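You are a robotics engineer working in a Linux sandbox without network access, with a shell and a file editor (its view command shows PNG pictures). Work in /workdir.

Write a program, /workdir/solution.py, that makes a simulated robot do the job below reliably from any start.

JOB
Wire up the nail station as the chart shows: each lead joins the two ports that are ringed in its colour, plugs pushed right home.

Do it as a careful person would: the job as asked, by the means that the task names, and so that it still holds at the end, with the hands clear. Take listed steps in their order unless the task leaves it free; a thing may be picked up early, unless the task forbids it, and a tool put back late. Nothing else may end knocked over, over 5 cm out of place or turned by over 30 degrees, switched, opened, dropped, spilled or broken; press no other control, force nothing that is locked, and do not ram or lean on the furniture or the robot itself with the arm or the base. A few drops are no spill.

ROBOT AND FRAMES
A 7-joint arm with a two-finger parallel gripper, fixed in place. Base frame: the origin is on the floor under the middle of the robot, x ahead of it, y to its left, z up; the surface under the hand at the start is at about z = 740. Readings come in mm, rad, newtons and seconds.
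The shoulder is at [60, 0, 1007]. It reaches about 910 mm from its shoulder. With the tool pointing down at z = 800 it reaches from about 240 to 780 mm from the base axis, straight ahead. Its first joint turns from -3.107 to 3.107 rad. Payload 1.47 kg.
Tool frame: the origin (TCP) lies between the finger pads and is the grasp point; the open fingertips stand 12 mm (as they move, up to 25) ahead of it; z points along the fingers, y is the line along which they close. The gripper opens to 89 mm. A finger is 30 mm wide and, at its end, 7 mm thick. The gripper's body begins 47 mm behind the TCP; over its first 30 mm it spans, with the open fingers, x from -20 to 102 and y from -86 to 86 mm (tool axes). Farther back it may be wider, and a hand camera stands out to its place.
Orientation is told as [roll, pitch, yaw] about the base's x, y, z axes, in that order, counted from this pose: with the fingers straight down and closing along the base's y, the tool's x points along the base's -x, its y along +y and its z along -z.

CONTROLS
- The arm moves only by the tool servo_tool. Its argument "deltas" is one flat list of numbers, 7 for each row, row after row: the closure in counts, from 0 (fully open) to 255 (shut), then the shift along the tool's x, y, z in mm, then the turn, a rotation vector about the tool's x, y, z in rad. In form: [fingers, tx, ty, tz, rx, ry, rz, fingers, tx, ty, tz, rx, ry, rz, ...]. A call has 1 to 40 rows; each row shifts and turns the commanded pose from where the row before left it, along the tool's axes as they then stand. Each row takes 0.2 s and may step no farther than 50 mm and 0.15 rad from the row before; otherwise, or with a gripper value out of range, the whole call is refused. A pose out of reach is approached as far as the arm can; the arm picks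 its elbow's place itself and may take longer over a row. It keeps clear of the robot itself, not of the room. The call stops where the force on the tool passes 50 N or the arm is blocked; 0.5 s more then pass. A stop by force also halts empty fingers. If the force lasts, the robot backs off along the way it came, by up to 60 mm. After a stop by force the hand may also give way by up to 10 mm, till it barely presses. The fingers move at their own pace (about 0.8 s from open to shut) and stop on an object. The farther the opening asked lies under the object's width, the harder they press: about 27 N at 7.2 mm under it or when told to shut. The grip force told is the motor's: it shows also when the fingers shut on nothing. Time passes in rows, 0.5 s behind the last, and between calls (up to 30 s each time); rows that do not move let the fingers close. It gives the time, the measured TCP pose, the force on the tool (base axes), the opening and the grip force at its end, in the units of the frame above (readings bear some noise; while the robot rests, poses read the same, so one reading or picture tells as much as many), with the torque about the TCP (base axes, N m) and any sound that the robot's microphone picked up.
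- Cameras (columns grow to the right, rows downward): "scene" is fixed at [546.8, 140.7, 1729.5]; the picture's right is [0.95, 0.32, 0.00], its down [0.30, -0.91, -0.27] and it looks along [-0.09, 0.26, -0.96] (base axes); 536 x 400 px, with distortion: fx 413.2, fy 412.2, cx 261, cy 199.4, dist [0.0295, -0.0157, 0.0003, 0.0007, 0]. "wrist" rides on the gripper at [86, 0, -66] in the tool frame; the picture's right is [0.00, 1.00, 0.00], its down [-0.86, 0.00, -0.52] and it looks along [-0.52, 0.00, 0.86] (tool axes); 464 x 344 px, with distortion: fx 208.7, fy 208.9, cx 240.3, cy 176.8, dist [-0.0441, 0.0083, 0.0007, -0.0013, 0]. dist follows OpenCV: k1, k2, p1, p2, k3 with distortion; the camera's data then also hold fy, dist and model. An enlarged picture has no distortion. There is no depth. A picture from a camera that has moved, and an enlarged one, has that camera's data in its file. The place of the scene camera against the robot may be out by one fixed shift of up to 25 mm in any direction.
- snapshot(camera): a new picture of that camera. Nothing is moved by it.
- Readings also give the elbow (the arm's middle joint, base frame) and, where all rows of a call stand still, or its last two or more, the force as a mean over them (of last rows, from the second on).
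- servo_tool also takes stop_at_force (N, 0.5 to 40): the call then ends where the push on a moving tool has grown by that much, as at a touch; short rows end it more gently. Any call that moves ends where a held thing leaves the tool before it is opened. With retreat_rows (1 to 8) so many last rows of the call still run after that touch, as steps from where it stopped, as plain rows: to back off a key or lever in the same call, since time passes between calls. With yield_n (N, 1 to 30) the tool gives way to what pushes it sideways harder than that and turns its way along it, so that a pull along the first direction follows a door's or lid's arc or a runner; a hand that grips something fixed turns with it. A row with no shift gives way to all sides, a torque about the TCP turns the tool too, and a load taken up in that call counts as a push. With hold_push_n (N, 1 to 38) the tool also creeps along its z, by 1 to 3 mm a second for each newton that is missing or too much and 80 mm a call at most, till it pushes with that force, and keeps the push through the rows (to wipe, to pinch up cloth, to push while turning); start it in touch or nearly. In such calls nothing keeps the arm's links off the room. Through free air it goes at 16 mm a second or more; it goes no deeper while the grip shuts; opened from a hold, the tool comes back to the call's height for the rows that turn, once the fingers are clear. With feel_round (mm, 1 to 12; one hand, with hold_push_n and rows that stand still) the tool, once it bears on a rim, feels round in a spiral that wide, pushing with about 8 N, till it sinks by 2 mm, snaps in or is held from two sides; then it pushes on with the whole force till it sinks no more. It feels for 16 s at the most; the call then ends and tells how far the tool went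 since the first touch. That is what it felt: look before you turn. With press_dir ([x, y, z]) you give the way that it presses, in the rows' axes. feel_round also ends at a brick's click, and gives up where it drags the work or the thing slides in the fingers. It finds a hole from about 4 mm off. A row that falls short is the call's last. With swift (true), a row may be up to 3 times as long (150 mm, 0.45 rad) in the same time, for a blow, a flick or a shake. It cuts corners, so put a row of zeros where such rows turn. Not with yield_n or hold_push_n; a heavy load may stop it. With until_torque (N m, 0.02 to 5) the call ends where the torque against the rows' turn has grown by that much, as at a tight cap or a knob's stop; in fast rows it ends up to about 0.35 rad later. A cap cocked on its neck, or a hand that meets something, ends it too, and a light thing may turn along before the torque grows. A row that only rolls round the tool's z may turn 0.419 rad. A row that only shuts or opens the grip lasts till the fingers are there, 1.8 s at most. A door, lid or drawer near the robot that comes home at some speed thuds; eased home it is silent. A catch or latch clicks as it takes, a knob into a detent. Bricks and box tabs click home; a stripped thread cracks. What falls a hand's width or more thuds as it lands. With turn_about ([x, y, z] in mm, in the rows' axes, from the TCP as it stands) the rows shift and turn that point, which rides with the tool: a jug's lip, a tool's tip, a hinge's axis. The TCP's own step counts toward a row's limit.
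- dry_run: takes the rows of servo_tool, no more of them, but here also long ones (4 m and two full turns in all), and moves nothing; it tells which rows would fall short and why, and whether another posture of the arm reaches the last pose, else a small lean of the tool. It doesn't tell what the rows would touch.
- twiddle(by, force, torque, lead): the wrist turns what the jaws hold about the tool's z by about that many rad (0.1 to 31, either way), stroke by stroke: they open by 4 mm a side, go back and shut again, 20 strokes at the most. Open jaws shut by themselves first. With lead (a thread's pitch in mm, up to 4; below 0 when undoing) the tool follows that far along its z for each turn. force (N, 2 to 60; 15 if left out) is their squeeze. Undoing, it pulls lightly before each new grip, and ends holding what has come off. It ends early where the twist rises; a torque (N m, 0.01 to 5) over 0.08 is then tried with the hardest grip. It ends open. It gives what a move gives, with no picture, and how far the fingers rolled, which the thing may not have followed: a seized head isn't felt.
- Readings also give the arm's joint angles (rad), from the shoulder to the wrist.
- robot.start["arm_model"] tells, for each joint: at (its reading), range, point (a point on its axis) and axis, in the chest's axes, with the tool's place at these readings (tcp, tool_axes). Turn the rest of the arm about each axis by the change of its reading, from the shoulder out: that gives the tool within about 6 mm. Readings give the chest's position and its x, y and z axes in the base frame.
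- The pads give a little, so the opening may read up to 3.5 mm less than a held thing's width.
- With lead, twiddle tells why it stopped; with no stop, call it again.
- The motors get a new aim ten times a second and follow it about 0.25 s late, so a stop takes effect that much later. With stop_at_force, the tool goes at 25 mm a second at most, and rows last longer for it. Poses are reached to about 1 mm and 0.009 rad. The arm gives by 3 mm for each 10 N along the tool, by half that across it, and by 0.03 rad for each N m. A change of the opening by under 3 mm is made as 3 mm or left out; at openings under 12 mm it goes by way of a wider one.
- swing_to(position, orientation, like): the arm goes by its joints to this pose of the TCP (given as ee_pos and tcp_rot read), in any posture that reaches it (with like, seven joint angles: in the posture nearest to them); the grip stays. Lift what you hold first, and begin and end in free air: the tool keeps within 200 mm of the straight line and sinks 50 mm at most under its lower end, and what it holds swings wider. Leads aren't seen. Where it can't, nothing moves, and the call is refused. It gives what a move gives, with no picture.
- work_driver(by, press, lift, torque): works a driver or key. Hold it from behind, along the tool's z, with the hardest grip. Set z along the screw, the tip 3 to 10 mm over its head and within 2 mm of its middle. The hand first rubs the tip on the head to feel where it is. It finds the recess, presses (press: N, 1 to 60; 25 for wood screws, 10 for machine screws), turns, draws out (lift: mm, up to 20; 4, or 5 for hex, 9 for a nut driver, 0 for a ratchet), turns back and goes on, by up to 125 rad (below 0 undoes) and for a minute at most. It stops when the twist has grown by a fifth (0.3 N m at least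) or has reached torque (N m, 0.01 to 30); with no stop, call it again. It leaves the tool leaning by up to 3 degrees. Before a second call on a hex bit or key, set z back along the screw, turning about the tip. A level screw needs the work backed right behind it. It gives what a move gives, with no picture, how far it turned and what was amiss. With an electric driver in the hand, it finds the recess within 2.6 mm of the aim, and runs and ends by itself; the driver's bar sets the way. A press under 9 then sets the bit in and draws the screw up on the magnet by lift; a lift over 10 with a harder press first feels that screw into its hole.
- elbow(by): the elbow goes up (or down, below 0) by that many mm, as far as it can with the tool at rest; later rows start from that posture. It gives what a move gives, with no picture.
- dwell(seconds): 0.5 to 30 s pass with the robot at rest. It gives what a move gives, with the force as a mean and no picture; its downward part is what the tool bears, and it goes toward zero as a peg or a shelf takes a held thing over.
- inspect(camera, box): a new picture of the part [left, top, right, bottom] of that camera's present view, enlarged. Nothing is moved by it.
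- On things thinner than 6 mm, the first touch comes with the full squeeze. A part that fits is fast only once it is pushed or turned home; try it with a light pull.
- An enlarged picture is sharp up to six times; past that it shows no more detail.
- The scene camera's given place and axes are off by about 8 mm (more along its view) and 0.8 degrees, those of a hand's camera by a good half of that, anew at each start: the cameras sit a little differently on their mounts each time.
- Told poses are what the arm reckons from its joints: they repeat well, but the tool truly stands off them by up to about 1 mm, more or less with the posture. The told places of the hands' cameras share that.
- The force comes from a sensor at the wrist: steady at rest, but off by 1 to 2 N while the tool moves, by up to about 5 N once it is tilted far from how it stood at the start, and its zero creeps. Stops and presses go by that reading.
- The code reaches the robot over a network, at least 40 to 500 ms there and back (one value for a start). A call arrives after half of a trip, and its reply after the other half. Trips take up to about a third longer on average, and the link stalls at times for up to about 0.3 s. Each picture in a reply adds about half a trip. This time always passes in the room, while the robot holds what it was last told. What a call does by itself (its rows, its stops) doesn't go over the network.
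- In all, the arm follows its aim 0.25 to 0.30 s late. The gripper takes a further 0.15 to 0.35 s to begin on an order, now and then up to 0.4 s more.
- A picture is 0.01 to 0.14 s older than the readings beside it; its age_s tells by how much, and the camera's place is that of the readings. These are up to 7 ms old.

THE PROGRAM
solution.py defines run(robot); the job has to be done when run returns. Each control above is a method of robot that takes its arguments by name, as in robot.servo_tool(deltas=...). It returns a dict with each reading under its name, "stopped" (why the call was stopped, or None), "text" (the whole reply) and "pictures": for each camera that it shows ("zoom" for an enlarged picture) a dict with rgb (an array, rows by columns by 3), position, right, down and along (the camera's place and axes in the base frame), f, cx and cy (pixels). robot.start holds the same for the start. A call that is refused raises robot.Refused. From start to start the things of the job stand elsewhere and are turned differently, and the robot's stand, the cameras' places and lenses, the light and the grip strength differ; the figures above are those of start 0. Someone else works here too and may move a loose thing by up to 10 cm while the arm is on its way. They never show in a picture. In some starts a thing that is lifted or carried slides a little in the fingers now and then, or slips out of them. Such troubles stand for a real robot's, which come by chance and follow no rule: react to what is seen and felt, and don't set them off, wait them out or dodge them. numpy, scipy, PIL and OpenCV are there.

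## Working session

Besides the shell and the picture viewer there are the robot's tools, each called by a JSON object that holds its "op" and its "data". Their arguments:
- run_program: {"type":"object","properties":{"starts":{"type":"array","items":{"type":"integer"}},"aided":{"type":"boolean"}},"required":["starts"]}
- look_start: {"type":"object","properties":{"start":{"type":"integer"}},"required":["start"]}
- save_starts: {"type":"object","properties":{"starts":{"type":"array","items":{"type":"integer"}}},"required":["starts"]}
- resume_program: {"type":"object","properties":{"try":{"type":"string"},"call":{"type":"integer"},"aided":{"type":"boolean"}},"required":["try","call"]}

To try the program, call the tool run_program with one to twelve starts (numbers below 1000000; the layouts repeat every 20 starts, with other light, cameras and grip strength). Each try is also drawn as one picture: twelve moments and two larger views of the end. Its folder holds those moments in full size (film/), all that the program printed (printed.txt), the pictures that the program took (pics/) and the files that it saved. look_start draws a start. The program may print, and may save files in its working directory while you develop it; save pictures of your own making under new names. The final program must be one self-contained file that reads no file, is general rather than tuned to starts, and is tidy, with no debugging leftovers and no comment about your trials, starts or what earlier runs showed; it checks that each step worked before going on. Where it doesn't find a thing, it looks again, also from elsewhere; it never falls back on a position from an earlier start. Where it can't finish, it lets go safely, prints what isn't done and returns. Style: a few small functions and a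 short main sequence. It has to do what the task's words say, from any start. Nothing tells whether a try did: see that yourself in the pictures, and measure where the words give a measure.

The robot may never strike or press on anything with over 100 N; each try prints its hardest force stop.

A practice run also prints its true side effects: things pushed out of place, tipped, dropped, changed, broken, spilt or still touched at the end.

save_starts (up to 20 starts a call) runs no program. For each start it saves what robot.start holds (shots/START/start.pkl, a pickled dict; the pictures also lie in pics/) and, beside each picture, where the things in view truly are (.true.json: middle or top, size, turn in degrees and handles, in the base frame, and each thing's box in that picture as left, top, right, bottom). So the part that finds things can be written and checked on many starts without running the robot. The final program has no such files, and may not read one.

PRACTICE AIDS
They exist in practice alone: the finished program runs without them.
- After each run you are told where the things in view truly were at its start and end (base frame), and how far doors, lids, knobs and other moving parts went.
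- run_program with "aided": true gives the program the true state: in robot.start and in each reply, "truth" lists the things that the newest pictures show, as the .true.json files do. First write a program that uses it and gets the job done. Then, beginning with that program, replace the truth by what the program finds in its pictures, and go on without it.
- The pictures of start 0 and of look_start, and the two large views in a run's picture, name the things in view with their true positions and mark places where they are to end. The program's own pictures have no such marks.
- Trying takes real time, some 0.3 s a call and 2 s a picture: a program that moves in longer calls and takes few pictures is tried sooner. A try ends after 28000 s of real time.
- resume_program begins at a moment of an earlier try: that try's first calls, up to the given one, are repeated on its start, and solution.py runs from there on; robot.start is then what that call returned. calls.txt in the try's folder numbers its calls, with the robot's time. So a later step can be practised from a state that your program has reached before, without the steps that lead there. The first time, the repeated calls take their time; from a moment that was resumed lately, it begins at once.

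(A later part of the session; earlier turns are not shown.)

```bash
cd /workdir && cat dev/mk.sh && wc -l dev/p*.py && cat dev/p1_core.py
```

```text
cd /workdir; cat dev/p1_core.py dev/p2_plug.py dev/p3_act.py > solution.py; python3 -c "import ast;ast.parse(open('solution.py').read())"
  416 dev/p1_core.py
  166 dev/p2_plug.py
  468 dev/p3_act.py
  445 dev/p3_old14.py
 1495 total
"""Wire up the nail station: each lead goes into the two ports that are ringed in its colour.

Lengths are in mm, angles in rad, forces in N, all in the robot's base frame.
"""
from dataclasses import dataclass

import cv2
import numpy as np
from scipy.optimize import least_squares, minimize
from scipy.spatial.transform import Rotation

TABLE_Z = 740.0
PORT_Z = TABLE_Z + 26.0
RING_RADIUS = 13.0
TRAVEL_Z = TABLE_Z + 135.0
PLUG_WIDTH = 13.0
PLUG_Z = TABLE_Z + PLUG_WIDTH / 2
BODY_LENGTH = 28.0
BOOT_LENGTH = 10.0
PIN_LENGTH = {"purple": 10.0, "green": 10.0, "red": 10.0, "blue": 14.0, "yellow": 14.0}
FULL_OPENING = 88.7
NARROW_OPENING = 22.0
FINGER_REACH = 26.7
FINGER_WIDTH = 30.0
HAND_HALF_WIDTH = 34.0
HOVER = 45.0
CARRY_RISE = 40.0
MOST_SETBACK = 14.0
WORK_DEPTH = 250.0
MOST_PUSH = 40.0
MOST_TRIES = 8
GOOD_MATCH = 0.55
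POOR_MATCH = 0.25
OVERVIEW_BOXES = ([0, 5, 190, 170], [137, 5, 327, 170], [274, 5, 464, 170])
HOVER_BOX = [120, 85, 360, 265]
HOLD_BOX = [180, 175, 300, 275]
UP = np.array([0.0, 0.0, 1.0])
TOOL_DOWN = np.diag([-1.0, 1.0, -1.0])

# How far the outstretched arm gives for each newton: outward, leftward and upward.
GIVE = np.array([[0.5, 0.0, 0.4], [0.0, 1.0, 0.0], [0.4, 0.0, 0.9]])

# Hue range in degrees and least saturation of each colour, with the table balanced to grey.
COLOURS = {
    "purple": (255, 305, 0.40),
    "green": (115, 178, 0.40),
    "red": (-18, 13, 0.55),
    "blue": (198, 242, 0.45),
    "yellow": (37, 68, 0.48),
}


class Trouble(Exception):
    """A step did not work out."""


def heading(yaw):
    return np.array([np.cos(yaw), np.sin(yaw), 0.0])


def leftward(yaw):
    return heading(yaw + np.pi / 2)


def bearing(vector):
    return np.arctan2(vector[1], vector[0])


def wrap(angle):
    return (angle + np.pi) % (2 * np.pi) - np.pi


def at_height(point, z):
    return np.array([point[0], point[1], z])


def frame(yaw, pitch=0.0, roll=0.0):
    """Axes whose x points along yaw, after a roll about that heading, and rises by pitch."""
    return Rotation.from_euler("ZXY", [yaw, roll, -pitch]).as_matrix()


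def tool_axes(yaw, lean=0.0, roll=0.0):
    """Fingers down with the hand camera behind them; their tips lean forward and roll leftward."""
    return frame(yaw, lean, roll) @ TOOL_DOWN


def turn_between(axes, other_axes):
    return Rotation.from_matrix(axes.T @ other_axes).as_rotvec()


# ---------------------------------------------------------------- pictures

def colour_masks(rgb):
    image = cv2.GaussianBlur(rgb.astype(np.float32) / 255, (0, 0), 0.6)
    hsv = cv2.cvtColor(image, cv2.COLOR_RGB2HSV)
    pale = image[(hsv[..., 1] < 0.35) & (hsv[..., 2] > 0.25) & (hsv[..., 2] < 0.97)]
    if len(pale) > 500:
        cast = np.median(pale / pale.mean(axis=1, keepdims=True), axis=0)
        hsv = cv2.cvtColor(image / cast, cv2.COLOR_RGB2HSV)
    hue, saturation, value = cv2.split(hsv)
    return {name: (((hue - low) % 360 < high - low) & (saturation > least)
                   & (saturation * value > 0.06)).astype(np.uint8)
            for name, (low, high, least) in COLOURS.items()}


class View:
    """A picture with its camera; mount is the camera's offset and turn from its told pose."""

    def __init__(self, picture, mount=np.zeros(6)):
        self.rgb = np.ascontiguousarray(picture["rgb"])
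        self.masks = colour_masks(self.rgb)
        self.matrix = np.array([[picture["f"], 0, picture["cx"]],
                                [0, picture.get("fy", picture["f"]), picture["cy"]], [0, 0, 1]])
        self.dist = np.array(picture.get("dist", np.zeros(5)), float)
        self.told_origin = np.array(picture["position"], float)
        self.told_axes = np.column_stack([picture["right"], picture["down"], picture["along"]])
        self.remount(mount)

    def remount(self, mount):
        self.origin = self.told_origin + self.told_axes @ mount[:3]
        self.axes = self.told_axes @ Rotation.from_rotvec(mount[3:]).as_matrix()

    def rays(self, pixels):
        flat = cv2.undistortPoints(np.array(pixels, float).reshape(-1, 1, 2), self.matrix, self.dist)
        return np.column_stack([flat[:, 0], np.ones(len(flat))]) @ self.axes.T

    def on_plane(self, pixels, point, normal=UP):
        rays = self.rays(pixels)
        return self.origin + rays * ((point - self.origin) @ normal / (rays @ normal))[:, None]

    def project(self, points):
        local = (np.reshape(points, (-1, 3)) - self.origin) @ self.axes
        x, y = (local[:, :2] / np.maximum(local[:, 2:], 1e-3)).T.clip(-2, 2)
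        k1, k2, p1, p2, k3 = self.dist
        r2 = x * x + y * y
        gain = 1 + r2 * (k1 + r2 * (k2 + r2 * k3))
        bent = np.column_stack([x * gain + 2 * p1 * x * y + p2 * (r2 + 2 * x * x),
                                y * gain + 2 * p2 * x * y + p1 * (r2 + 2 * y * y)])
        return bent * self.matrix.diagonal()[:2] + self.matrix[:2, 2]


# ---------------------------------------------------------------- the arm

class Arm:
    """Moves the tool to poses in the base frame and keeps track of the commanded pose."""

    def __init__(self, robot):
        self.robot = robot
        self.state = robot.start
        self.aim, self.aim_axes = self.position, self.axes
        self.closure = 0
        self.mount = np.zeros(6)
        model = robot.start["arm_model"]
        shoulder, elbow, wrist = np.array(model["point"])[[1, 3, 5]]
        self.shoulder = shoulder + robot.start["chest position"]
        self.span = np.linalg.norm(elbow - shoulder) + np.linalg.norm(wrist - elbow)
        hand = np.array(model["tool_axes"]) @ (model["tcp"] - wrist)
        self.hand_length, self.hand_offset = hand[2], np.hypot(*hand[:2])

    @property
    def position(self):
        return np.array(self.state["ee_pos"], float)

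    @property
    def axes(self):
        return Rotation.from_euler("xyz", self.state["tcp_rot"]).as_matrix() @ TOOL_DOWN

    @property
    def holding(self):
        return self.closure == 255 and self.state["width"] > 2

    @property
    def force(self):
        return np.array(self.state.get("mean force", self.state["force"]), float)

    def torque_about(self, point):
        """In N mm."""
        return 1000 * np.array(self.state["wrist_torque"]) + np.cross(self.position - point, self.force)

    def reaches(self, goal, axes):
        """Whether the pose leaves the elbow a little bent."""
        arm = axes.T @ (goal - self.shoulder)
        return np.hypot(arm[2] - self.hand_length, np.hypot(*arm[:2]) - self.hand_offset) < self.span - 10

    def grip(self, opening):
        self.closure = round(255 * (1 - opening / FULL_OPENING))
        self.state = self.robot.servo_tool(deltas=[self.closure, 0, 0, 0, 0, 0, 0])

    def look(self, box=None):
        if box is None:
            return View(self.robot.snapshot(camera="wrist")["pictures"]["wrist"], self.mount)
        reply = self.robot.inspect(camera="wrist", box=box)
        self.truth = reply.get("truth")
        return View(reply["pictures"]["zoom"], self.mount)

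    def move(self, goal, axes=None, step=35.0, guard=None, rest=1):
        """Goes straight to a pose; False if a force, or guard newtons more of it, ended the way."""
        start, start_axes = self.aim, self.aim_axes
        shift = goal - start
        turn = turn_between(start_axes, start_axes if axes is None else axes)
        count = int(np.clip(np.ceil(max(np.linalg.norm(shift) / step, np.linalg.norm(turn) / 0.13)), 1, 38))
        rows = []
        for i in range(count):
            now = start_axes @ Rotation.from_rotvec(turn * i / count).as_matrix()
            rows.append([self.closure, *(now.T @ shift / count), *(turn / count)])
        rows += [[self.closure, 0, 0, 0, 0, 0, 0]] * rest
        options = {"stop_at_force": guard} if guard else {}
        self.state = self.robot.servo_tool(deltas=np.ravel(rows).tolist(), **options)
        done = 1.0
        if self.state["stopped"]:
            log("  stopped:", self.state["stopped"], self.force)
            done = (self.position - start) @ shift / max(shift @ shift, 1e-6)
        self.aim = start + done * shift
        self.aim_axes = start_axes @ Rotation.from_rotvec(turn * np.clip(done, 0, 1)).as_matrix()
        if np.linalg.norm(self.force) < 2:
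            self.recalibrate_aim()
        return not self.state["stopped"]

    def recalibrate_aim(self):
        """An unloaded tool stands at the commanded pose, give or take the joints' friction."""
        miss = self.position - self.aim
        twist = Rotation.from_matrix(self.axes @ self.aim_axes.T).as_rotvec()
        share = 1.0 if np.linalg.norm(miss) > 3 or np.linalg.norm(twist) > 0.03 else 0.25
        self.aim = self.aim + share * miss
        self.aim_axes = Rotation.from_rotvec(share * twist).as_matrix() @ self.aim_axes

    def spin(self, angle, step=0.4):
        count = int(np.ceil(abs(angle) / step))
        rows = [self.closure, 0, 0, 0, 0, 0, float(angle / count)] * count
        self.state = self.robot.servo_tool(deltas=rows + [self.closure, 0, 0, 0, 0, 0, 0])
        self.aim_axes = self.aim_axes @ Rotation.from_rotvec([0, 0, angle]).as_matrix()
        self.recalibrate_aim()

    @property
    def long_way(self):
        """The spin that takes the last joint from its end of the range toward the other."""
        wrist = self.state["joint angles"][6]
        return -wrist - 2 * np.sign(wrist)

    def can_follow(self, poses, spin=0.0):
        """Whether the joints allow the way through the poses after a spin of the wrist."""
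        rows = [[self.closure, 0, 0, 0, 0, 0, spin]]
        here, here_axes = self.aim, self.aim_axes @ Rotation.from_rotvec([0, 0, spin]).as_matrix()
        for goal, axes in poses:
            rows.append([self.closure, *(here_axes.T @ (goal - here)), *turn_between(here_axes, axes)])
            here, here_axes = goal, axes
        return "would fall short" not in self.robot.dry_run(deltas=np.ravel(rows).tolist())

    def travel(self, goal, axes, onward=()):
        """Takes the empty hand over everything to a pose, ready for the poses that are to follow.

        With the hand facing away from the base the last joint stands at one end of its range or
        the other, so it may first have to be wound round to the other end.
        """
        if self.position[2] < TRAVEL_Z - 5:
            self.move(at_height(self.aim, TRAVEL_Z), rest=0)
        way = [(at_height(goal, max(goal[2], TRAVEL_Z)), axes), (goal, axes), *onward]
        choices = [(count, spin) for count in range(len(way), 1, -1) for spin in (0.0, self.long_way)]
        spin = next((spin for count, spin in choices if self.can_follow(way[:count], spin)), self.long_way)
        if spin:
            self.spin(spin)
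            self.state = self.robot.elbow(by=300)
            if not self.can_follow(way[:2]):
                raise Trouble("the arm cannot get there")
        if goal[2] < TRAVEL_Z:
            self.move(*way[0], rest=0)
        self.move(goal, axes, rest=2)

    def go_and_look(self, goal, yaw, lean=0.0, boxes=(None,)):
        """Views from a pose, or from as near to it as the arm reaches; none if it cannot."""
        axes = tool_axes(yaw, lean)
        while not self.reaches(goal, axes):
            goal = goal - 5 * heading(bearing(goal - self.shoulder))
        try:
            self.travel(goal, axes)
        except Trouble:
            return []
        return [self.look(box) for box in boxes]


# ---------------------------------------------------------------- the ports

@dataclass(eq=False)
class Port:
    colour: str
    centre: np.ndarray
    yaw: float
    sightings: list
    filled: bool = False
    tries: int = 0
    home_gap: float = None


def ring_edge(view, ellipse):
    """Points where the ring's colour is half way to that of the face around it."""
    (x, y), (width, height), angle = ellipse
    around = np.linspace(0, 2 * np.pi, 32, endpoint=False)
    turn = Rotation.from_euler("z", angle, degrees=True).as_matrix()[:2, :2]
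    spokes = np.column_stack([width / 2 * np.cos(around), height / 2 * np.sin(around)]) @ turn.T
    lengths = np.linalg.norm(spokes, axis=1, keepdims=True)
    offsets = np.linspace(-2.5, 2.5, 21)
    points = [x, y] + spokes[:, None] * (1 + offsets / lengths)[..., None]
    profile = cv2.remap(view.rgb.astype(np.float32), points.astype(np.float32), None, cv2.INTER_LINEAR)
    inside, outside = np.median(profile[:, 0], axis=0), np.median(profile[:, -1], axis=0)
    share = np.clip((profile - outside) @ (inside - outside) / np.sum((inside - outside) ** 2), 0, 1)
    edge = offsets[0] + (share[:, 1:] + share[:, :-1]).mean(axis=1) / 2 * np.ptp(offsets)
    return [x, y] + spokes * (1 + edge[:, None] / lengths)


def has_hole(view, centre, contour):
    value = view.rgb.max(axis=2)
    column, row = np.round(centre).astype(int)
    halfway = np.round((contour[:, 0] * 2 + centre) / 3).astype(int)
    return value[row - 1:row + 2, column - 1:column + 2].min() < 0.8 * np.median(value[halfway[:, 1], halfway[:, 0]])


def rings_in(view):
    """Colour, centre and edge pixels of every whole ring of a port's size with a hole in it."""
    for colour, mask in view.masks.items():
        for contour in cv2.findContours(mask, cv2.RETR_EXTERNAL, cv2.CHAIN_APPROX_NONE)[0]:
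            left, top, width, height = cv2.boundingRect(contour)
            cut_off = min(left, top, mask.shape[1] - left - width, mask.shape[0] - top - height) < 3
            if cut_off or cv2.contourArea(contour) < 60:
                continue
            ellipse = cv2.fitEllipse(contour)
            (x, y), (short, long), _ = ellipse
            oval = abs(cv2.contourArea(contour) / (np.pi * short * long / 4) - 1) < 0.05
            if not oval or short < 0.35 * long or not has_hole(view, (x, y), contour):
                continue
            edge = ring_edge(view, ellipse)
            centre = view.on_plane([(x, y)], PORT_Z * UP)[0]
            rays = view.rays(edge)
            rays /= np.linalg.norm(rays, axis=1, keepdims=True)
            radius = np.linalg.norm(rays - rays.mean(axis=0), axis=1).max() * np.linalg.norm(centre - view.origin)
            if abs(radius / RING_RADIUS - 1) < 0.2:
                yield colour, centre, edge


def note_rings(view, ports):
    for colour, centre, edge in rings_in(view):
        same = [port for port in ports if port.colour == colour and np.linalg.norm(port.centre - centre) < 30]
        if not same:
            same = [Port(colour, centre, bearing(centre), [])]
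            ports += same
        same[0].sightings.append((view, edge))


def row_of(ports):
    """The middle of the row of ports and the yaw that faces it."""
    centres = np.array([port.centre for port in ports])
    middle = centres.mean(axis=0)
    normal = np.linalg.svd(centres[:, :2] - middle[:2])[2][1]
    return middle, bearing(normal * np.sign(normal @ middle[:2]))


def adjust(ports):
    """Fits the ports' places, their common yaw and the camera's mount to all sightings."""
    views = {view for port in ports for view, _ in port.sightings}

    def misfit(values):
        mount, yaw, places = values[:6], values[6], values[7:].reshape(-1, 2)
        for view in views:
            view.remount(mount)
        parts = [mount[:3] / 4, mount[3:] / 0.008, 3 * (places - places.mean(axis=0)) @ heading(yaw)[:2]]
        for port, place in zip(ports, places):
            centre = at_height(place, PORT_Z)
            for view, edge in port.sightings:
                points = view.on_plane(edge, centre, heading(yaw))
                parts.append(np.linalg.norm(points - centre, axis=1) - RING_RADIUS)
        return np.concatenate(parts)

    guess = np.concatenate([np.zeros(6), [row_of(ports)[1]]] + [port.centre[:2] for port in ports])
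    fit = least_squares(misfit, guess, loss="soft_l1", x_scale="jac", max_nfev=30).x
    for port, place in zip(ports, fit[7:].reshape(-1, 2)):
        port.centre, port.yaw = at_height(place, PORT_Z), fit[6]
    return fit[:6]


def work_bearing(robot):
    """The direction from the base in which the scene camera sees coloured things on the table."""
    view = View(robot.start["pictures"]["scene"])
    bearings = []
    for colour in ("purple", "green", "blue"):
        pixels = np.argwhere(view.masks[colour])[:, ::-1]
        if len(pixels):
            points = view.on_plane(pixels, TABLE_Z * UP)[:, :2]
            near = points[np.linalg.norm(points, axis=1) < 850]
            if len(near) > 10:
                bearings.append(bearing(np.median(near, axis=0)))
    return np.mean([min(bearings), max(bearings)]) if bearings else bearing(robot.start["ee_pos"])


def survey(arm):
    """Finds two ports of each colour, and calibrates the hand camera on their rings."""
    ports, ahead = [], work_bearing(arm.robot)
    for side in (0.0, -0.3, 0.3, -0.6, 0.6):
        for view in arm.go_and_look(at_height(520 * heading(ahead + side), TRAVEL_Z + 50), ahead + side, 0.3):
            note_rings(view, ports)
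        if len({port.colour for port in ports}) == len(COLOURS):
            break
    if len(ports) < 3:
        raise Trouble("the ports were not found")
    middle, yaw = row_of(ports)
    for along, skew, lean in ((200, -0.4, 0.35), (240, 0.3, 0.15), (20, -0.3, -0.05), (-20, 0.4, 0.35),
                              (-200, 0.45, 0.15), (-240, -0.1, 0.3), (-320, 0.2, 0.3), (-100, 0, 0.2),
                              (100, 0, 0.2), (320, 0, 0.3)):
        spot = middle + along * leftward(yaw) - (120 - 160 * lean) * heading(yaw + skew) * (1 if lean > 0 else 0.3)
        for view in arm.go_and_look(at_height(spot, TRAVEL_Z), yaw + skew, lean):
            note_rings(view, ports)
        sure = [port.colour for port in ports if len(port.sightings) >= 2]
        if along < -200 and all(sure.count(colour) >= 2 for colour in COLOURS):
            break
    ports.sort(key=lambda port: -len(port.sightings))
    ports = [port for colour in COLOURS for port in [p for p in ports if p.colour == colour][:2]]
    arm.mount = adjust(ports)
    return ports
```

```bash
cd /workdir && cat dev/p2_plug.py
```

```text
# ---------------------------------------------------------------- the plugs

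@dataclass(eq=False)
class Plug:
    """The nose is the middle of the body's front face, where the pin begins."""
    colour: str
    nose: np.ndarray
    yaw: float
    match: float = 0.0

    @property
    def middle(self):
        return self.nose - 20 * heading(self.yaw)


def plug_shape():
    """Corner points of the plug's rounded body and of the boot behind it, x along the pin."""
    rounding = 2.5
    signs = np.array([(x, y, z) for x in (-1, 1) for y in (-1, 1) for z in (-1, 1)])
    bulges = (signs[1:] + 1) / np.linalg.norm(signs[1:] + 1, axis=1, keepdims=True)
    core = np.array([BODY_LENGTH, PLUG_WIDTH, PLUG_WIDTH]) / 2 - rounding
    body = (signs[:, None] * (core + rounding * bulges)).reshape(-1, 3) - [BODY_LENGTH / 2, 0, 0]
    around = np.linspace(0, 2 * np.pi, 12, endpoint=False)
    boot = [(-back, radius * np.cos(a), radius * np.sin(a)) for a in around
            for back, radius in ((BODY_LENGTH, 4.3), (BODY_LENGTH + BOOT_LENGTH, 3.0))]
    return body, np.array(boot)


PLUG_SHAPE = plug_shape()


def outline(nose, axes):
    return [nose + part @ axes.T for part in PLUG_SHAPE]


def silhouette(view, parts, corner=(0, 0), size=None, scale=1):
    """Where convex parts show in a window of the picture that is enlarged by scale."""
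    canvas = np.zeros(size or view.rgb.shape[:2], np.uint8)
    for part in parts:
        pixels = (view.project(part) - corner + 0.5) * scale - 0.5
        cv2.fillConvexPoly(canvas, cv2.convexHull(np.round(pixels * 16).astype(np.int32)), 1, shift=4)
    return canvas > 0


def evidence_for(view, colour, centre, shade=0.0):
    """A function that rates each pixel of a shape near centre.

    The colour counts 1 and bare ground -1; other leads, and what is darker than shade, count 0.
    """
    per_mm = view.matrix[0, 0] / max((centre - view.origin) @ view.axes[:, 2], 40)
    half, scale = int(45 * per_mm), max(4 / per_mm, 1)
    corner = view.project(centre)[0].round() - half
    value = view.rgb.max(axis=2)
    bare = (sum(view.masks.values()) == 0) & (value >= shade * np.percentile(value, 80))
    evidence = view.masks[colour].astype(np.float32) - bare
    size = (int(2 * half * scale),) * 2
    window = np.column_stack([np.eye(2) * scale, (0.5 - corner) * scale - 0.5])
    evidence = cv2.GaussianBlur(cv2.warpAffine(evidence, window, size), (0, 0), 0.7 * per_mm * scale)

    def under(parts):
        return np.append(evidence[silhouette(view, parts, corner, size, scale)], 0)
    return under


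def climb(rate, guess, steps):
    """The values near guess that rate best, and their rating."""
    simplex = np.vstack([np.zeros(len(steps)), np.eye(len(steps))])
    best = minimize(lambda x: -rate(guess + x * steps), simplex[0], method="Nelder-Mead",
                    options={"initial_simplex": simplex, "xatol": 0.05, "fatol": 1e-3, "maxfev": 250})
    return guess + best.x * steps, -best.fun


def fit_plug(view, colour, centre):
    """The pose of the plug that lies on the table with its body about centre."""
    under = evidence_for(view, colour, centre)

    def nose_of(pose):
        return at_height(pose, PLUG_Z) + BODY_LENGTH / 2 * heading(pose[2])

    def rate(pose):
        return under(outline(nose_of(pose), frame(pose[2]))).mean()

    trials = [np.array([*(centre + shift * heading(yaw))[:2], yaw])
              for yaw in np.arange(0, 2 * np.pi, np.pi / 12) for shift in (-5, 0, 5)]
    guess = max(trials, key=rate)
    pose, match = max((climb(rate, guess + [0, 0, flip], np.array([2, 2, 0.15])) for flip in (0, np.pi)),
                      key=lambda result: result[1])
    return Plug(colour, nose_of(pose), wrap(pose[2]), match)


def grid(origin, yaw, ahead, left):
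    """A level grid of points 1 mm apart, over a range ahead of origin and a range to its left."""
    ahead, left = np.meshgrid(np.arange(*ahead), np.arange(*left))
    return origin + ahead[..., None] * heading(yaw) + left[..., None] * leftward(yaw)


def mask_at(view, mask, points):
    """The mask's values where the view sees a grid of points; 0 outside the picture."""
    pixels = view.project(points).reshape(*points.shape[:2], 2).astype(np.float32)
    return cv2.remap(mask, pixels, None, cv2.INTER_NEAREST)


def clutter(views, colours, points):
    """The share of a grid of points at which some view shows one of the colours."""
    seen = [mask_at(view, sum(view.masks[colour] for colour in colours), points) for view in views if colours]
    return np.mean(np.any(seen, axis=0)) if seen else 0.0


def plugs_in(view, colours, ports):
    """The plugs of these colours that the view shows on the table, half hidden ones with a poor match."""
    middle, yaw = row_of(ports)
    table = grid(at_height(middle, PLUG_Z), yaw, (-400, 0), (-600, 600))
    pixels = view.project(table).reshape(*table.shape[:2], 2).astype(np.float32)

    def on_table(mask, bridge):
        flat = cv2.remap(mask, pixels, None, cv2.INTER_NEAREST)
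        return cv2.morphologyEx(flat, cv2.MORPH_CLOSE, np.ones((bridge, bridge)))

    coloured, found = on_table(sum(view.masks.values()), 3), []
    for colour in colours:
        mask = view.masks[colour].copy()
        for port in ports:
            if port.filled and port.colour == colour:
                seated = silhouette(view, outline(port.centre, frame(port.yaw))).astype(np.uint8)
                mask[cv2.dilate(seated, np.ones((5, 5))) > 0] = 0
        thickness = cv2.GaussianBlur(cv2.distanceTransform(on_table(mask, 9) * coloured, cv2.DIST_L2, 5), (0, 0), 2)
        for _ in range(5):
            _, most, _, (column, row) = cv2.minMaxLoc(thickness)
            if most < 3:
                break
            cv2.circle(thickness, (column, row), 18, 0, -1)
            found.append(fit_plug(view, colour, table[row, column]))
    return distinct(plug for plug in found if plug.match > POOR_MATCH and (middle - plug.nose) @ heading(yaw) > 5)


def distinct(plugs):
    """The best sighting of each plug, best first."""
    kept = []
    for plug in sorted(plugs, key=lambda plug: -plug.match):
        if all(other.colour != plug.colour or np.linalg.norm(other.middle - plug.middle) > 14 for other in kept):
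            kept.append(plug)
    return kept


def plug_at(view, port):
    """The plug that stands in the port, if any; its rear end tells how far it stands out."""
    ahead, axes = heading(port.yaw), frame(port.yaw)
    under = evidence_for(view, port.colour, port.centre - 20 * ahead)
    front = outline(port.centre + 4 * ahead, axes)
    gap = max(np.arange(-4, PIN_LENGTH[port.colour], 0.5),
              key=lambda gap: under(front + outline(port.centre - gap * ahead, axes)).sum())
    nose = port.centre - gap * ahead
    return Plug(port.colour, nose, port.yaw, under(outline(nose, axes)).mean())


def cord_of(views, plug):
    """Points 8 mm apart along the cord, as it runs over the table from the plug's boot on."""
    point = at_height(plug.nose - (BODY_LENGTH + BOOT_LENGTH) * heading(plug.yaw), TABLE_Z + 3)
    track, yaw = [point], plug.yaw + np.pi
    for _ in range(24):
        yaw += max(np.linspace(-0.6, 0.6, 13), key=lambda bend: (
            clutter(views, [plug.colour], grid(track[-1], yaw + bend, (2, 20), (-2, 3))) - 0.15 * abs(bend)))
        track.append(track[-1] + 8 * heading(yaw))
    return track
```

```bash
cd /workdir && cat dev/p3_act.py
```

```text
# ---------------------------------------------------------------- what to do next

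@dataclass
class Scene:
    """The loose plugs, the plugs that stand in a port but are not home, and the views that showed them."""
    loose: list
    unseated: dict
    views: list


def overview(arm, ports):
    """Looks down on the whole row, and from other places too while a plug is missing."""
    middle, yaw = row_of(ports)
    scene, found = Scene([], {}, []), []
    for along, back, height in ((0, 115, 375), (180, 80, 270), (-180, 80, 270), (0, 230, 250)):
        spot = at_height(middle + along * leftward(yaw) - back * heading(yaw), TABLE_Z + height)
        views = arm.go_and_look(spot, yaw, boxes=OVERVIEW_BOXES)
        if views and not scene.views:
            scene.views, scene.unseated = views, check_seats(views, ports)
        wanted = [port.colour for port in ports if not port.filled and port not in scene.unseated]
        found = distinct(found + [plug for view in views for plug in plugs_in(view, set(wanted), ports)])
        scene.loose = [plug for colour in COLOURS for plug in [p for p in found if p.colour == colour][:wanted.count(colour)]]
        log("overview", along, back, len(wanted), [(p.colour[0], *(frame(yaw).T @ (p.nose - middle))[1::-1].round().astype(int).tolist(), round(np.degrees(wrap(p.yaw - yaw))), round(float(p.match), 2)) for p in found])
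        if scene.views and sum(plug.match > GOOD_MATCH for plug in scene.loose) == len(wanted):
            break
    return scene


def gap_of(plug, port):
    return (port.centre - plug.nose) @ heading(port.yaw)


def check_seats(views, ports):
    """Empties the ports whose plug has come out since it went home; gives the plugs that stand part way in."""
    unseated, notes = {}, []
    for port in ports:
        view = min(views, key=lambda view: abs(view.project(port.centre)[0, 0] - view.rgb.shape[1] / 2))
        plug = plug_at(view, port)
        gap = gap_of(plug, port)
        notes.append((port.colour[0] + "+" * port.filled, round(float(gap), 1), round(float(plug.match), 2)))
        if port.home_gap is None and port.filled:
            port.home_gap = gap
        if port.filled and (plug.match < 0.3 or gap > port.home_gap + 2):
            port.filled, port.home_gap = False, None
        if port.tries and not port.filled and plug.match > 0.5:
            unseated[port] = plug
    log("seats", notes)
    return unseated


def partner(port, ports):
    return next((other for other in ports if other.colour == port.colour and other is not port), port)


def cord_path(port, other):
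    """Roughly where the cord will hang from a port: part way round its loop, or all the way."""
    ahead, span = heading(port.yaw), other.centre - port.centre
    back = (205 - 0.25 * np.linalg.norm(span)) * ahead
    splay = 110 * np.sign(span @ leftward(port.yaw)) * leftward(port.yaw) - 0.35 * span
    t = np.linspace(0, 1 if other.filled else 0.2, 40)[:, None]
    bend = span * t * t * (3 - 2 * t) - 3 * t * (1 - t) * (back + splay * (1 - 2 * t))
    return port.centre - (BODY_LENGTH + BOOT_LENGTH) * ahead + bend


def cost(plug, port, scene, ports):
    """Low for a short move of a clear plug that buries no other plug and crosses no cord."""
    other = partner(port, ports)
    path = cord_path(port, other)[:, :2]
    total = np.linalg.norm(plug.nose - port.centre) / 300 + 1.5 * port.tries + 3 * (plug.match < GOOD_MATCH)
    if not other.filled:
        middle = row_of(ports)[0]
        total += 2.5 * (np.linalg.norm(other.centre - middle) > max(np.linalg.norm(port.centre - middle), 260))
    for rest in scene.loose:
        if rest is plug:
            continue
        total += 10 * np.clip(2.5 - np.linalg.norm((rest.middle - port.centre + 20 * heading(port.yaw))[:2]) / 22, 0, 1)
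        total += 3 * max(0, 1 - np.linalg.norm(path - rest.middle[:2], axis=1).min() / 40)
        if rest.colour == plug.colour:
            total += 1.5 * ((rest.middle - plug.middle) @ (other.centre - port.centre) < 0)
    movable = {rest.colour for rest in scene.loose} - {plug.colour}
    return total + 15 * clutter(scene.views, movable, grid(plug.nose, plug.yaw, (-36, 0), (-20, 20)))


def next_move(scene, ports):
    """The plug to take next and its port, or None if no plug was found for any free port."""
    moves = [(1.5 * port.tries - 3, plug, port) for port, plug in scene.unseated.items()]
    moves += [(cost(plug, port, scene, ports), plug, port) for plug in scene.loose for port in ports
              if port.colour == plug.colour and not port.filled and port not in scene.unseated]
    moves = [move for move in moves if move[2].tries < MOST_TRIES]
    log("costs", sorted((round(float(m[0]), 1), m[1].colour[0]) for m in moves)[:5])
    return min(moves, key=lambda move: move[0])[1:] if moves else None


def free_spot(port, scene, ports):
    """A clear place on the table near the port, for a plug's nose."""
    ahead = heading(port.yaw)
    inward = (partner(port, ports).centre - port.centre) * 0.2
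    ideal = at_height(port.centre + inward - 75 * ahead, PLUG_Z)
    foreign = set(COLOURS) - {port.colour}

    def badness(spot):
        return (np.linalg.norm(spot - ideal) / 100
                + 15 * clutter(scene.views, foreign, grid(spot, port.yaw, (-40, 12), (-26, 26)))
                + 3 * sum(np.linalg.norm(spot - 20 * ahead - plug.middle) < 45 for plug in scene.loose)
                + 2 * sum(abs((spot - other.centre) @ leftward(port.yaw)) < 28 for other in ports if other.filled))
    return min((ideal + along * leftward(port.yaw) - back * ahead
                for along in range(-80, 81, 10) for back in (-15, 10, 35, 60)), key=badness)


# ---------------------------------------------------------------- handling

@dataclass
class Hold:
    """How a plug sits in the hand: its nose in the tool's frame and the tool's lean against it."""
    colour: str
    nose: np.ndarray
    lean: float

    def pose(self, nose, yaw, roll=0.0):
        """The tool's pose that puts the plug's nose there, level and pointing along yaw."""
        axes = tool_axes(yaw, self.lean, roll)
        return nose - axes @ self.nose, axes


def hold_for(plug, lean, setback=0.0):
    """The fingertips end just off the table and the nose stands out ahead of them."""
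    rise = 3.0 - 4 * lean + FINGER_WIDTH * np.sin(lean)
    corner_to_nose = np.array([4.5 + setback, 0, PLUG_WIDTH / 2 - rise])
    return Hold(plug.colour, tool_axes(0, lean).T @ corner_to_nose + [-FINGER_WIDTH / 2, 0, FINGER_REACH], lean)


def room_ahead(plug, port):
    """How far the hand may go on along the plug, from its usual hold, before it nears the devices."""
    turn = wrap(plug.yaw - port.yaw)
    room = (port.centre - plug.nose) @ heading(port.yaw) - 1.5 - HAND_HALF_WIDTH * abs(np.sin(turn))
    return 4.5 + room / max(np.cos(turn), 0.3)


def plan_grasp(arm, plug, port):
    """The hold, and the roll at the port, with the least slant that the arm's reach asks for."""
    outward = np.sign((port.centre - arm.shoulder) @ leftward(port.yaw))
    setback = np.clip(-room_ahead(plug, port), 0, MOST_SETBACK)
    for slant in np.linspace(0, 1.6, 33):
        hold, roll = hold_for(plug, 0.14 * slant, setback), outward * 0.42 * min(slant, 1.2)
        if arm.reaches(*hold.pose(port.centre + 28 * heading(port.yaw), port.yaw, roll)):
            break
    while hold.lean < 0.3 and not arm.reaches(*hold.pose(plug.nose, plug.yaw)):
        hold = hold_for(plug, hold.lean + 0.02, setback)
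    return hold, roll


def way_in(hold, port, roll):
    """The pose at which a plug is looked over before its port, and the farthest that it is pressed to."""
    ahead = heading(port.yaw)
    return [hold.pose(port.centre + shift, port.yaw, roll) for shift in (22 * UP - 78 * ahead, 10 * ahead)]


def hover_over(arm, plug, port, ports):
    """Brings the hand over the plug and looks again till the plug is where the hand is."""
    for _ in range(4):
        hold, roll = plan_grasp(arm, plug, port)
        goal, axes = hold.pose(plug.nose, plug.yaw)
        arm.travel(goal + HOVER * UP, axes, onward=[(goal, axes), *way_in(hold, port, roll)])
        view = arm.look(HOVER_BOX)
        seen = [other for other in plugs_in(view, [plug.colour], ports) if np.linalg.norm(other.nose - plug.nose) < 40]
        if not seen and port.tries > 1:
            return plug, view
        if not seen:
            break
        before, plug = plug, min(seen, key=lambda other: np.linalg.norm(other.nose - plug.nose))
        log("hover", plug.nose, np.degrees(plug.yaw), plug.match, "moved", plug.nose - before.nose, np.degrees(plug.yaw - before.yaw))
        if np.linalg.norm(plug.nose - before.nose) < 7 and abs(wrap(plug.yaw - before.yaw)) < 0.2:
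            return plug, view
    raise Trouble("the plug is no longer where it was seen")


def landings(view, plug, hold, port, ports, picky):
    """Where the fingers can come down clear of other plugs: so far ahead of the hold, the fewest cords first.

    If picky, only right at the plug and only where they meet no other lead's cord.
    """
    spines = [other.nose + along * heading(other.yaw) for other in plugs_in(view, COLOURS, ports)
              if np.linalg.norm(other.middle - plug.middle) > 9 for along in range(-34, 12, 5)]
    seated = [other.centre - back * heading(other.yaw) for other in ports if other.filled for back in range(0, 61, 5)]
    centre = at_height(plug.nose + hold.nose[0] * heading(plug.yaw), PLUG_Z)
    room = room_ahead(plug, port) + MOST_SETBACK * (room_ahead(plug, port) < 0)

    def clear(points, start, end):
        ahead, left, _ = ((np.reshape(points, (-1, 3)) - centre) @ frame(plug.yaw)).T
        return not np.any((ahead > start - 19) & (ahead < end + 19) & (abs(left) < 24))

    def on_cords(shift):
        patches = [grid(centre + rise * UP, plug.yaw, (shift - 16, shift + 16), (-17, 17)) for rise in (-4, 8)]
        return max(clutter([view], set(COLOURS) - {plug.colour}, patch) for patch in patches) + abs(shift) / 1000

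    zones = [range(-8, 9, 4)] + ([] if picky else [range(-28, -11, 4), range(12, 57, 4)])
    zones = [[shift for shift in zone if max(shift, 0) <= room and clear(spines, shift, shift)
              and clear(seated, min(shift, 0), max(shift, 0))] for zone in zones]
    shifts = sorted((min(zone, key=on_cords) for zone in zones if zone), key=on_cords)
    return [shift for shift in shifts if not picky or on_cords(shift) < 0.015]


def reach_down(arm, plug, hold, shifts=(0,), roll=0.0):
    """Lowers the open fingers at the first place that lets them and slides them to the hold; True if they got there."""
    goal, axes = hold.pose(plug.nose, plug.yaw, roll)
    for shift in shifts:
        down = goal + shift * heading(plug.yaw)
        arm.move(down + HOVER * UP, axes, guard=5, rest=0)
        arm.move(down, step=5, guard=4, rest=2)
        log("down", shift, arm.position - down, arm.force)
        if shift and arm.position[2] < goal[2] + 3:
            arm.move(goal, step=4, guard=4, rest=2)
            log("swept", arm.position - goal, arm.force)
        if np.linalg.norm(arm.position - goal) < 3:
            return True
        arm.move(at_height(arm.aim, goal[2] + HOVER), rest=0)
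    return False


def plan_draw(plug, port, views):
    """A clear stretch of the plug's cord to take, and where to draw it along its own track; None if there is none."""
    track, foreign = cord_of(views, plug), set(COLOURS) - {plug.colour}
    depths = (port.centre - np.array(track)) @ heading(port.yaw)

    def yaw_at(i):
        along = track[i - 2] - track[i + 2]
        return bearing(along * np.sign(along @ heading(port.yaw)))

    def badness(i):
        return (8 * clutter(views, foreign, grid(track[i], yaw_at(i), (-18, 18), (-20, 20)))
                - clutter(views, [plug.colour], grid(track[i], yaw_at(i), (-12, 12), (-2, 3)))
                + max(0, 75 - depths[i]) / 20 + i / 40)

    best = min(range(2, len(track) - 6), key=badness)
    log("draw plan", best, badness(best), depths[[0, 6, best, best + 6]])
    if badness(best) > 0.5 or max(depths[:7].max(), depths[best]) > WORK_DEPTH:
        return None
    return [at_height(track[i], TABLE_Z + FINGER_REACH) for i in (best, best + 6)] + [tool_axes(yaw_at(best))]


def draw_out(arm, grip, end, axes):
    """Takes a cord off the table and draws its plug out from among the others."""
    arm.travel(grip + HOVER * UP, axes, onward=[(grip, axes), (end, axes)])
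    arm.move(grip - 2 * UP, step=5, guard=3)
    arm.move(arm.position + 0.7 * UP)
    arm.grip(0)
    log("  cord", arm.position - grip, arm.state["width"], arm.force)
    arm.move(arm.aim + 5 * UP, rest=0)
    arm.move(end + 5 * UP, step=8, guard=4)
    log("  drawn", arm.position - end, arm.state["width"], arm.force)


def grasp(arm, plug, hold):
    """Closes the fingers, a little higher if a cord gets in between; gives the hold as it then is."""
    arm.grip(0)
    log("width", arm.state["width"], arm.state["grasp_force"])
    if arm.state["width"] > PLUG_WIDTH + 1.2:
        arm.grip(NARROW_OPENING)
        arm.move(arm.aim + 2.5 * UP)
        arm.grip(0)
        log("width again", arm.state["width"])
    return Hold(plug.colour, arm.axes.T @ (plug.nose - arm.position) * [1, 0, 1], hold.lean)


def tow(arm, goal, axes=None, rest=0):
    """Moves the held plug gently, and back again if its lead is caught."""
    start = arm.aim, arm.aim_axes
    arrived = arm.move(goal, axes, step=10, guard=6, rest=rest)
    if not arm.holding:
        raise Trouble("the plug slipped out of the fingers")
    if not arrived:
        arm.move(*start, step=10, guard=6, rest=0)
        raise Trouble("the lead is caught")


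def back_out(arm, port, ports):
    """Draws the held plug back along the table, from under any cord or plug, and lifts it."""
    yaw = bearing(-arm.aim_axes[:, 0])
    beside = any(other.filled and np.linalg.norm((other.centre - arm.aim)[:2]) < 75 for other in ports)
    arm.move(arm.aim - 18 * heading(yaw) - 20 * beside * heading(port.yaw) + 1.5 * UP, step=10, guard=5, rest=0)
    tow(arm, arm.aim + CARRY_RISE * UP)


def carry(arm, hold, port, roll):
    """Takes the plug to a spot before its port; gives the roll there that the wrist's range asks for."""
    side = np.sign(arm.state["joint angles"][6])
    rolls = [roll] + [side * more for more in (0.15, 0.3, 0.45, 0.55) if more > side * roll]
    for spin, roll in [(0.0, roll) for roll in rolls] + [(arm.long_way, roll)]:
        way = way_in(hold, port, roll)
        if arm.can_follow(way, spin):
            log("carry", spin, roll)
            if spin:
                tow(arm, arm.aim + 30 * UP)
                arm.spin(spin, step=0.2)
            tow(arm, *way[0], rest=2)
            return roll
    raise Trouble("the wrist cannot turn the plug to its port")


def check_hold(arm, hold):
    """Looks whether the plug still sits in the fingers as it was taken."""
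    view = arm.look(HOLD_BOX)
    nose, axes = arm.position + arm.axes @ hold.nose, arm.axes @ tool_axes(0, hold.lean).T
    under = evidence_for(view, hold.colour, nose - BODY_LENGTH / 2 * axes[:, 0], shade=0.4)
    shown = {slide: under(outline(nose + slide * axes[:, 0], axes)) for slide in np.arange(-8, 8.1, 0.5)}
    slide = max(shown, key=lambda slide: shown[slide].mean() - 0.002 * abs(slide))
    log_truth(arm, hold)
    log("hold", hold.nose, hold.lean, "slid", slide, "match", shown[0].mean(), shown[slide].mean(), "pose", arm.state["ee_pos"], arm.state["tcp_rot"])
    if shown[slide].mean() < 0.35 or abs(slide) > 3:
        raise Trouble("the plug has slid in the fingers")


def push(arm, home, port):
    """Pushes the plug on in steps, giving way to side loads and tilt so that the pin cannot jam.

    Tells if it snapped "home", was "blocked" at the port's face or is "stuck" part way.
    """
    ahead, pin, outward = heading(port.yaw), PIN_LENGTH[port.colour], frame(bearing(home))
    give, pivot = outward @ GIVE @ outward.T, port.centre + 5 * ahead
    across = np.eye(3) - np.outer(ahead, ahead)
    idle_force, idle_torque = arm.force, arm.torque_about(pivot)
    goal, axes = home + max((arm.aim - home) @ ahead + 3, 4 - pin) * ahead, arm.aim_axes
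    outcome, enough = "stuck", MOST_PUSH
    for _ in range(30):
        arm.move(goal, axes, step=2, rest=2)
        force, torque = arm.force - idle_force, arm.torque_about(pivot) - idle_torque
        thrust, gap = -force @ ahead, (home - arm.position) @ ahead
        log("  push", round(thrust, 1), "gap", round(gap, 1), frame(port.yaw).T[1:] @ (arm.position - home), frame(port.yaw).T[1:] @ force, (frame(port.yaw).T[1:] @ torque).round(0), np.degrees(frame(port.yaw).T[1:] @ Rotation.from_matrix(arm.axes @ tool_axes(port.yaw).T).as_rotvec()), arm.state.get("heard", ""), arm.state["width"])
        if "snap" in str(arm.state.get("heard")):
            outcome, enough = "home", min(thrust + 4, MOST_PUSH)
        elif outcome == "stuck" and thrust > 12 and gap > pin - 1.5:
            outcome = "blocked"
        if outcome == "blocked" or thrust > enough or gap < -2 or arm.state["stopped"]:
            break
        turn = Rotation.from_rotvec(np.clip(across @ torque / 5000, -0.025, 0.025)).as_matrix()
        goal, axes = pivot + turn @ (goal - pivot) + give @ (4.5 * ahead + 0.8 * across @ force), turn @ axes
    arm.move(arm.position, arm.axes, rest=0)
    return outcome


def insert(arm, hold, port, roll):
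    """Finds the hole with the pin and pushes the plug in; True if it went home."""
    clear = (PIN_LENGTH[port.colour] + 5) * heading(port.yaw)
    for left, up in ((0, 0), (0, 2.5), (0, -2.5), (2.5, 0), (-2.5, 0)):
        home, axes = hold.pose(port.centre + left * leftward(port.yaw) + up * UP, port.yaw, roll)
        for stage in (at_height(home - clear, arm.aim[2]), home - clear):
            arm.move(stage, axes, step=10, guard=6, rest=1)
        log("ready", frame(port.yaw).T @ (arm.position - home + clear), arm.force)
        if not arm.holding or np.linalg.norm(arm.position - home + clear) > 3:
            break
        outcome = push(arm, home, port)
        if outcome != "blocked":
            return outcome == "home"
        arm.move(home - clear, step=4)
    raise Trouble("the pin did not find its hole")


def let_go(arm):
    arm.grip(NARROW_OPENING)
    arm.move(arm.aim - 45 * arm.aim_axes[:, 2], step=15, rest=0)


def set_down(arm, hold, spot, yaw):
    """Lays the held plug on the spot, turned as far toward yaw as the wrist allows."""
    present = bearing(-arm.aim_axes[:, 0])
    for share in np.linspace(1, 0, 6):
        goal, axes = hold.pose(spot, present + share * wrap(yaw - present))
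        above = goal + CARRY_RISE * UP
        if arm.reaches(goal, axes) and arm.can_follow([(above, axes), (goal, axes)]):
            if arm.move(at_height(arm.aim, above[2]), step=10, guard=6, rest=0):
                arm.move(above, axes, step=10, guard=6, rest=0)
            break
    log("set down", share, arm.position - above)
    if arm.holding:
        arm.move(at_height(arm.aim, goal[2] + 0.5), step=5, guard=3)


def pick_up(arm, plug, port, scene, ports):
    """Lifts a loose plug; gives its hold and the roll for its port. A hemmed-in plug is only drawn clear."""
    plug, view = hover_over(arm, plug, port, ports)
    hold, roll = plan_grasp(arm, plug, port)
    draw = plan_draw(plug, port, scene.views)
    shifts = landings(view, plug, hold, port, ports, picky=draw is not None and port.tries % 3 > 0)
    log("slant", hold.lean, roll, "room", room_ahead(plug, port), "j7", arm.state["joint angles"][6], "landings", shifts, "elbow", arm.state["elbow"])
    if not reach_down(arm, plug, hold, shifts):
        if draw:
            draw_out(arm, *draw)
        raise Trouble("it is hemmed in by other leads")
    hold = grasp(arm, plug, hold)
    back_out(arm, port, ports)
    return hold, roll


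def connect(arm, plug, port, scene, ports):
    """Picks a loose plug up and presses it into the port; if that fails it is laid on a clear spot."""
    hold, roll = pick_up(arm, plug, port, scene, ports)
    try:
        if abs(arm.state["width"] - PLUG_WIDTH) > 1.2:
            raise Trouble("the plug is not well held")
        roll = carry(arm, hold, port, roll)
        check_hold(arm, hold)
        return insert(arm, hold, port, roll)
    except Trouble:
        if arm.holding:
            set_down(arm, hold, free_spot(port, scene, ports), port.yaw)
        raise


def press_again(arm, plug, port):
    """Looks closely at a plug that seems to stand out of its port, and pushes it on by its shoulders."""
    hold, roll = plan_grasp(arm, plug, port)
    goal, axes = hold.pose(plug.nose, plug.yaw, roll)
    arm.travel(goal + HOVER * UP, axes, onward=[hold.pose(port.centre, port.yaw, roll)])
    plug = plug_at(arm.look(HOVER_BOX), port)
    log("close look", gap_of(plug, port), plug.match)
    if plug.match < 0.5:
        raise Trouble("no plug stands in the port")
    if gap_of(plug, port) < 1.5:
        return True
    hold.nose += [-BODY_LENGTH + 3, 0, -4]
    if not reach_down(arm, plug, hold, roll=roll):
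        raise Trouble("the fingers found no room behind the plug")
    arm.grip(0)
    log("width", arm.state["width"])
    return push(arm, hold.pose(port.centre + 1.5 * heading(port.yaw), port.yaw, roll)[0], port) == "home"


def log(*parts):
    with np.printoptions(precision=1, suppress=True):
        with open("log.txt", "a") as file:
            print(*[round(float(p), 2) if isinstance(p, (float, np.floating)) else p for p in parts], file=file)


def log_truth(arm, hold):
    things = getattr(arm, "truth", None) or []
    things = things["things"] if isinstance(things, dict) else things
    near = [t for t in things if t["name"] == hold.colour + " plug" and np.linalg.norm(t["centre"] - arm.position) < 45]
    for t in near:
        log("  truth in hand", arm.axes.T @ (t["centre"] - arm.position) - hold.nose - [14 if t["size"][2] == 48 else 12, 0, 0], t["yaw"], t["tilt"], t["foot_top_z"])


def wire_up(arm, ports):
    """Looks, puts one plug home and looks again, till every port has its plug or nothing more helps."""
    while True:
        scene = overview(arm, ports)
        move = next_move(scene, ports)
        if move is None:
            return
        plug, port = move
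        port.tries += 1
        log("MOVE", port.colour, round((row_of(ports)[0] - port.centre) @ leftward(port.yaw)), "try", port.tries, "t", arm.state["t"])
        try:
            port.filled = press_again(arm, plug, port) if port in scene.unseated else connect(arm, plug, port, scene, ports)
        except Trouble as trouble:
            print(f"{port.colour} plug: {trouble}")
            log("TROUBLE", port.colour, trouble)
        let_go(arm)


def run(robot):
    arm = Arm(robot)
    ports = survey(arm)
    log("mount", arm.mount.round(4).tolist(), [(p.colour, *p.centre[:2].round(1).tolist()) for p in ports], ports[0].yaw)
    arm.grip(NARROW_OPENING)
    wire_up(arm, ports)
    print("done", sum(port.filled for port in ports), [port.tries for port in ports])
```

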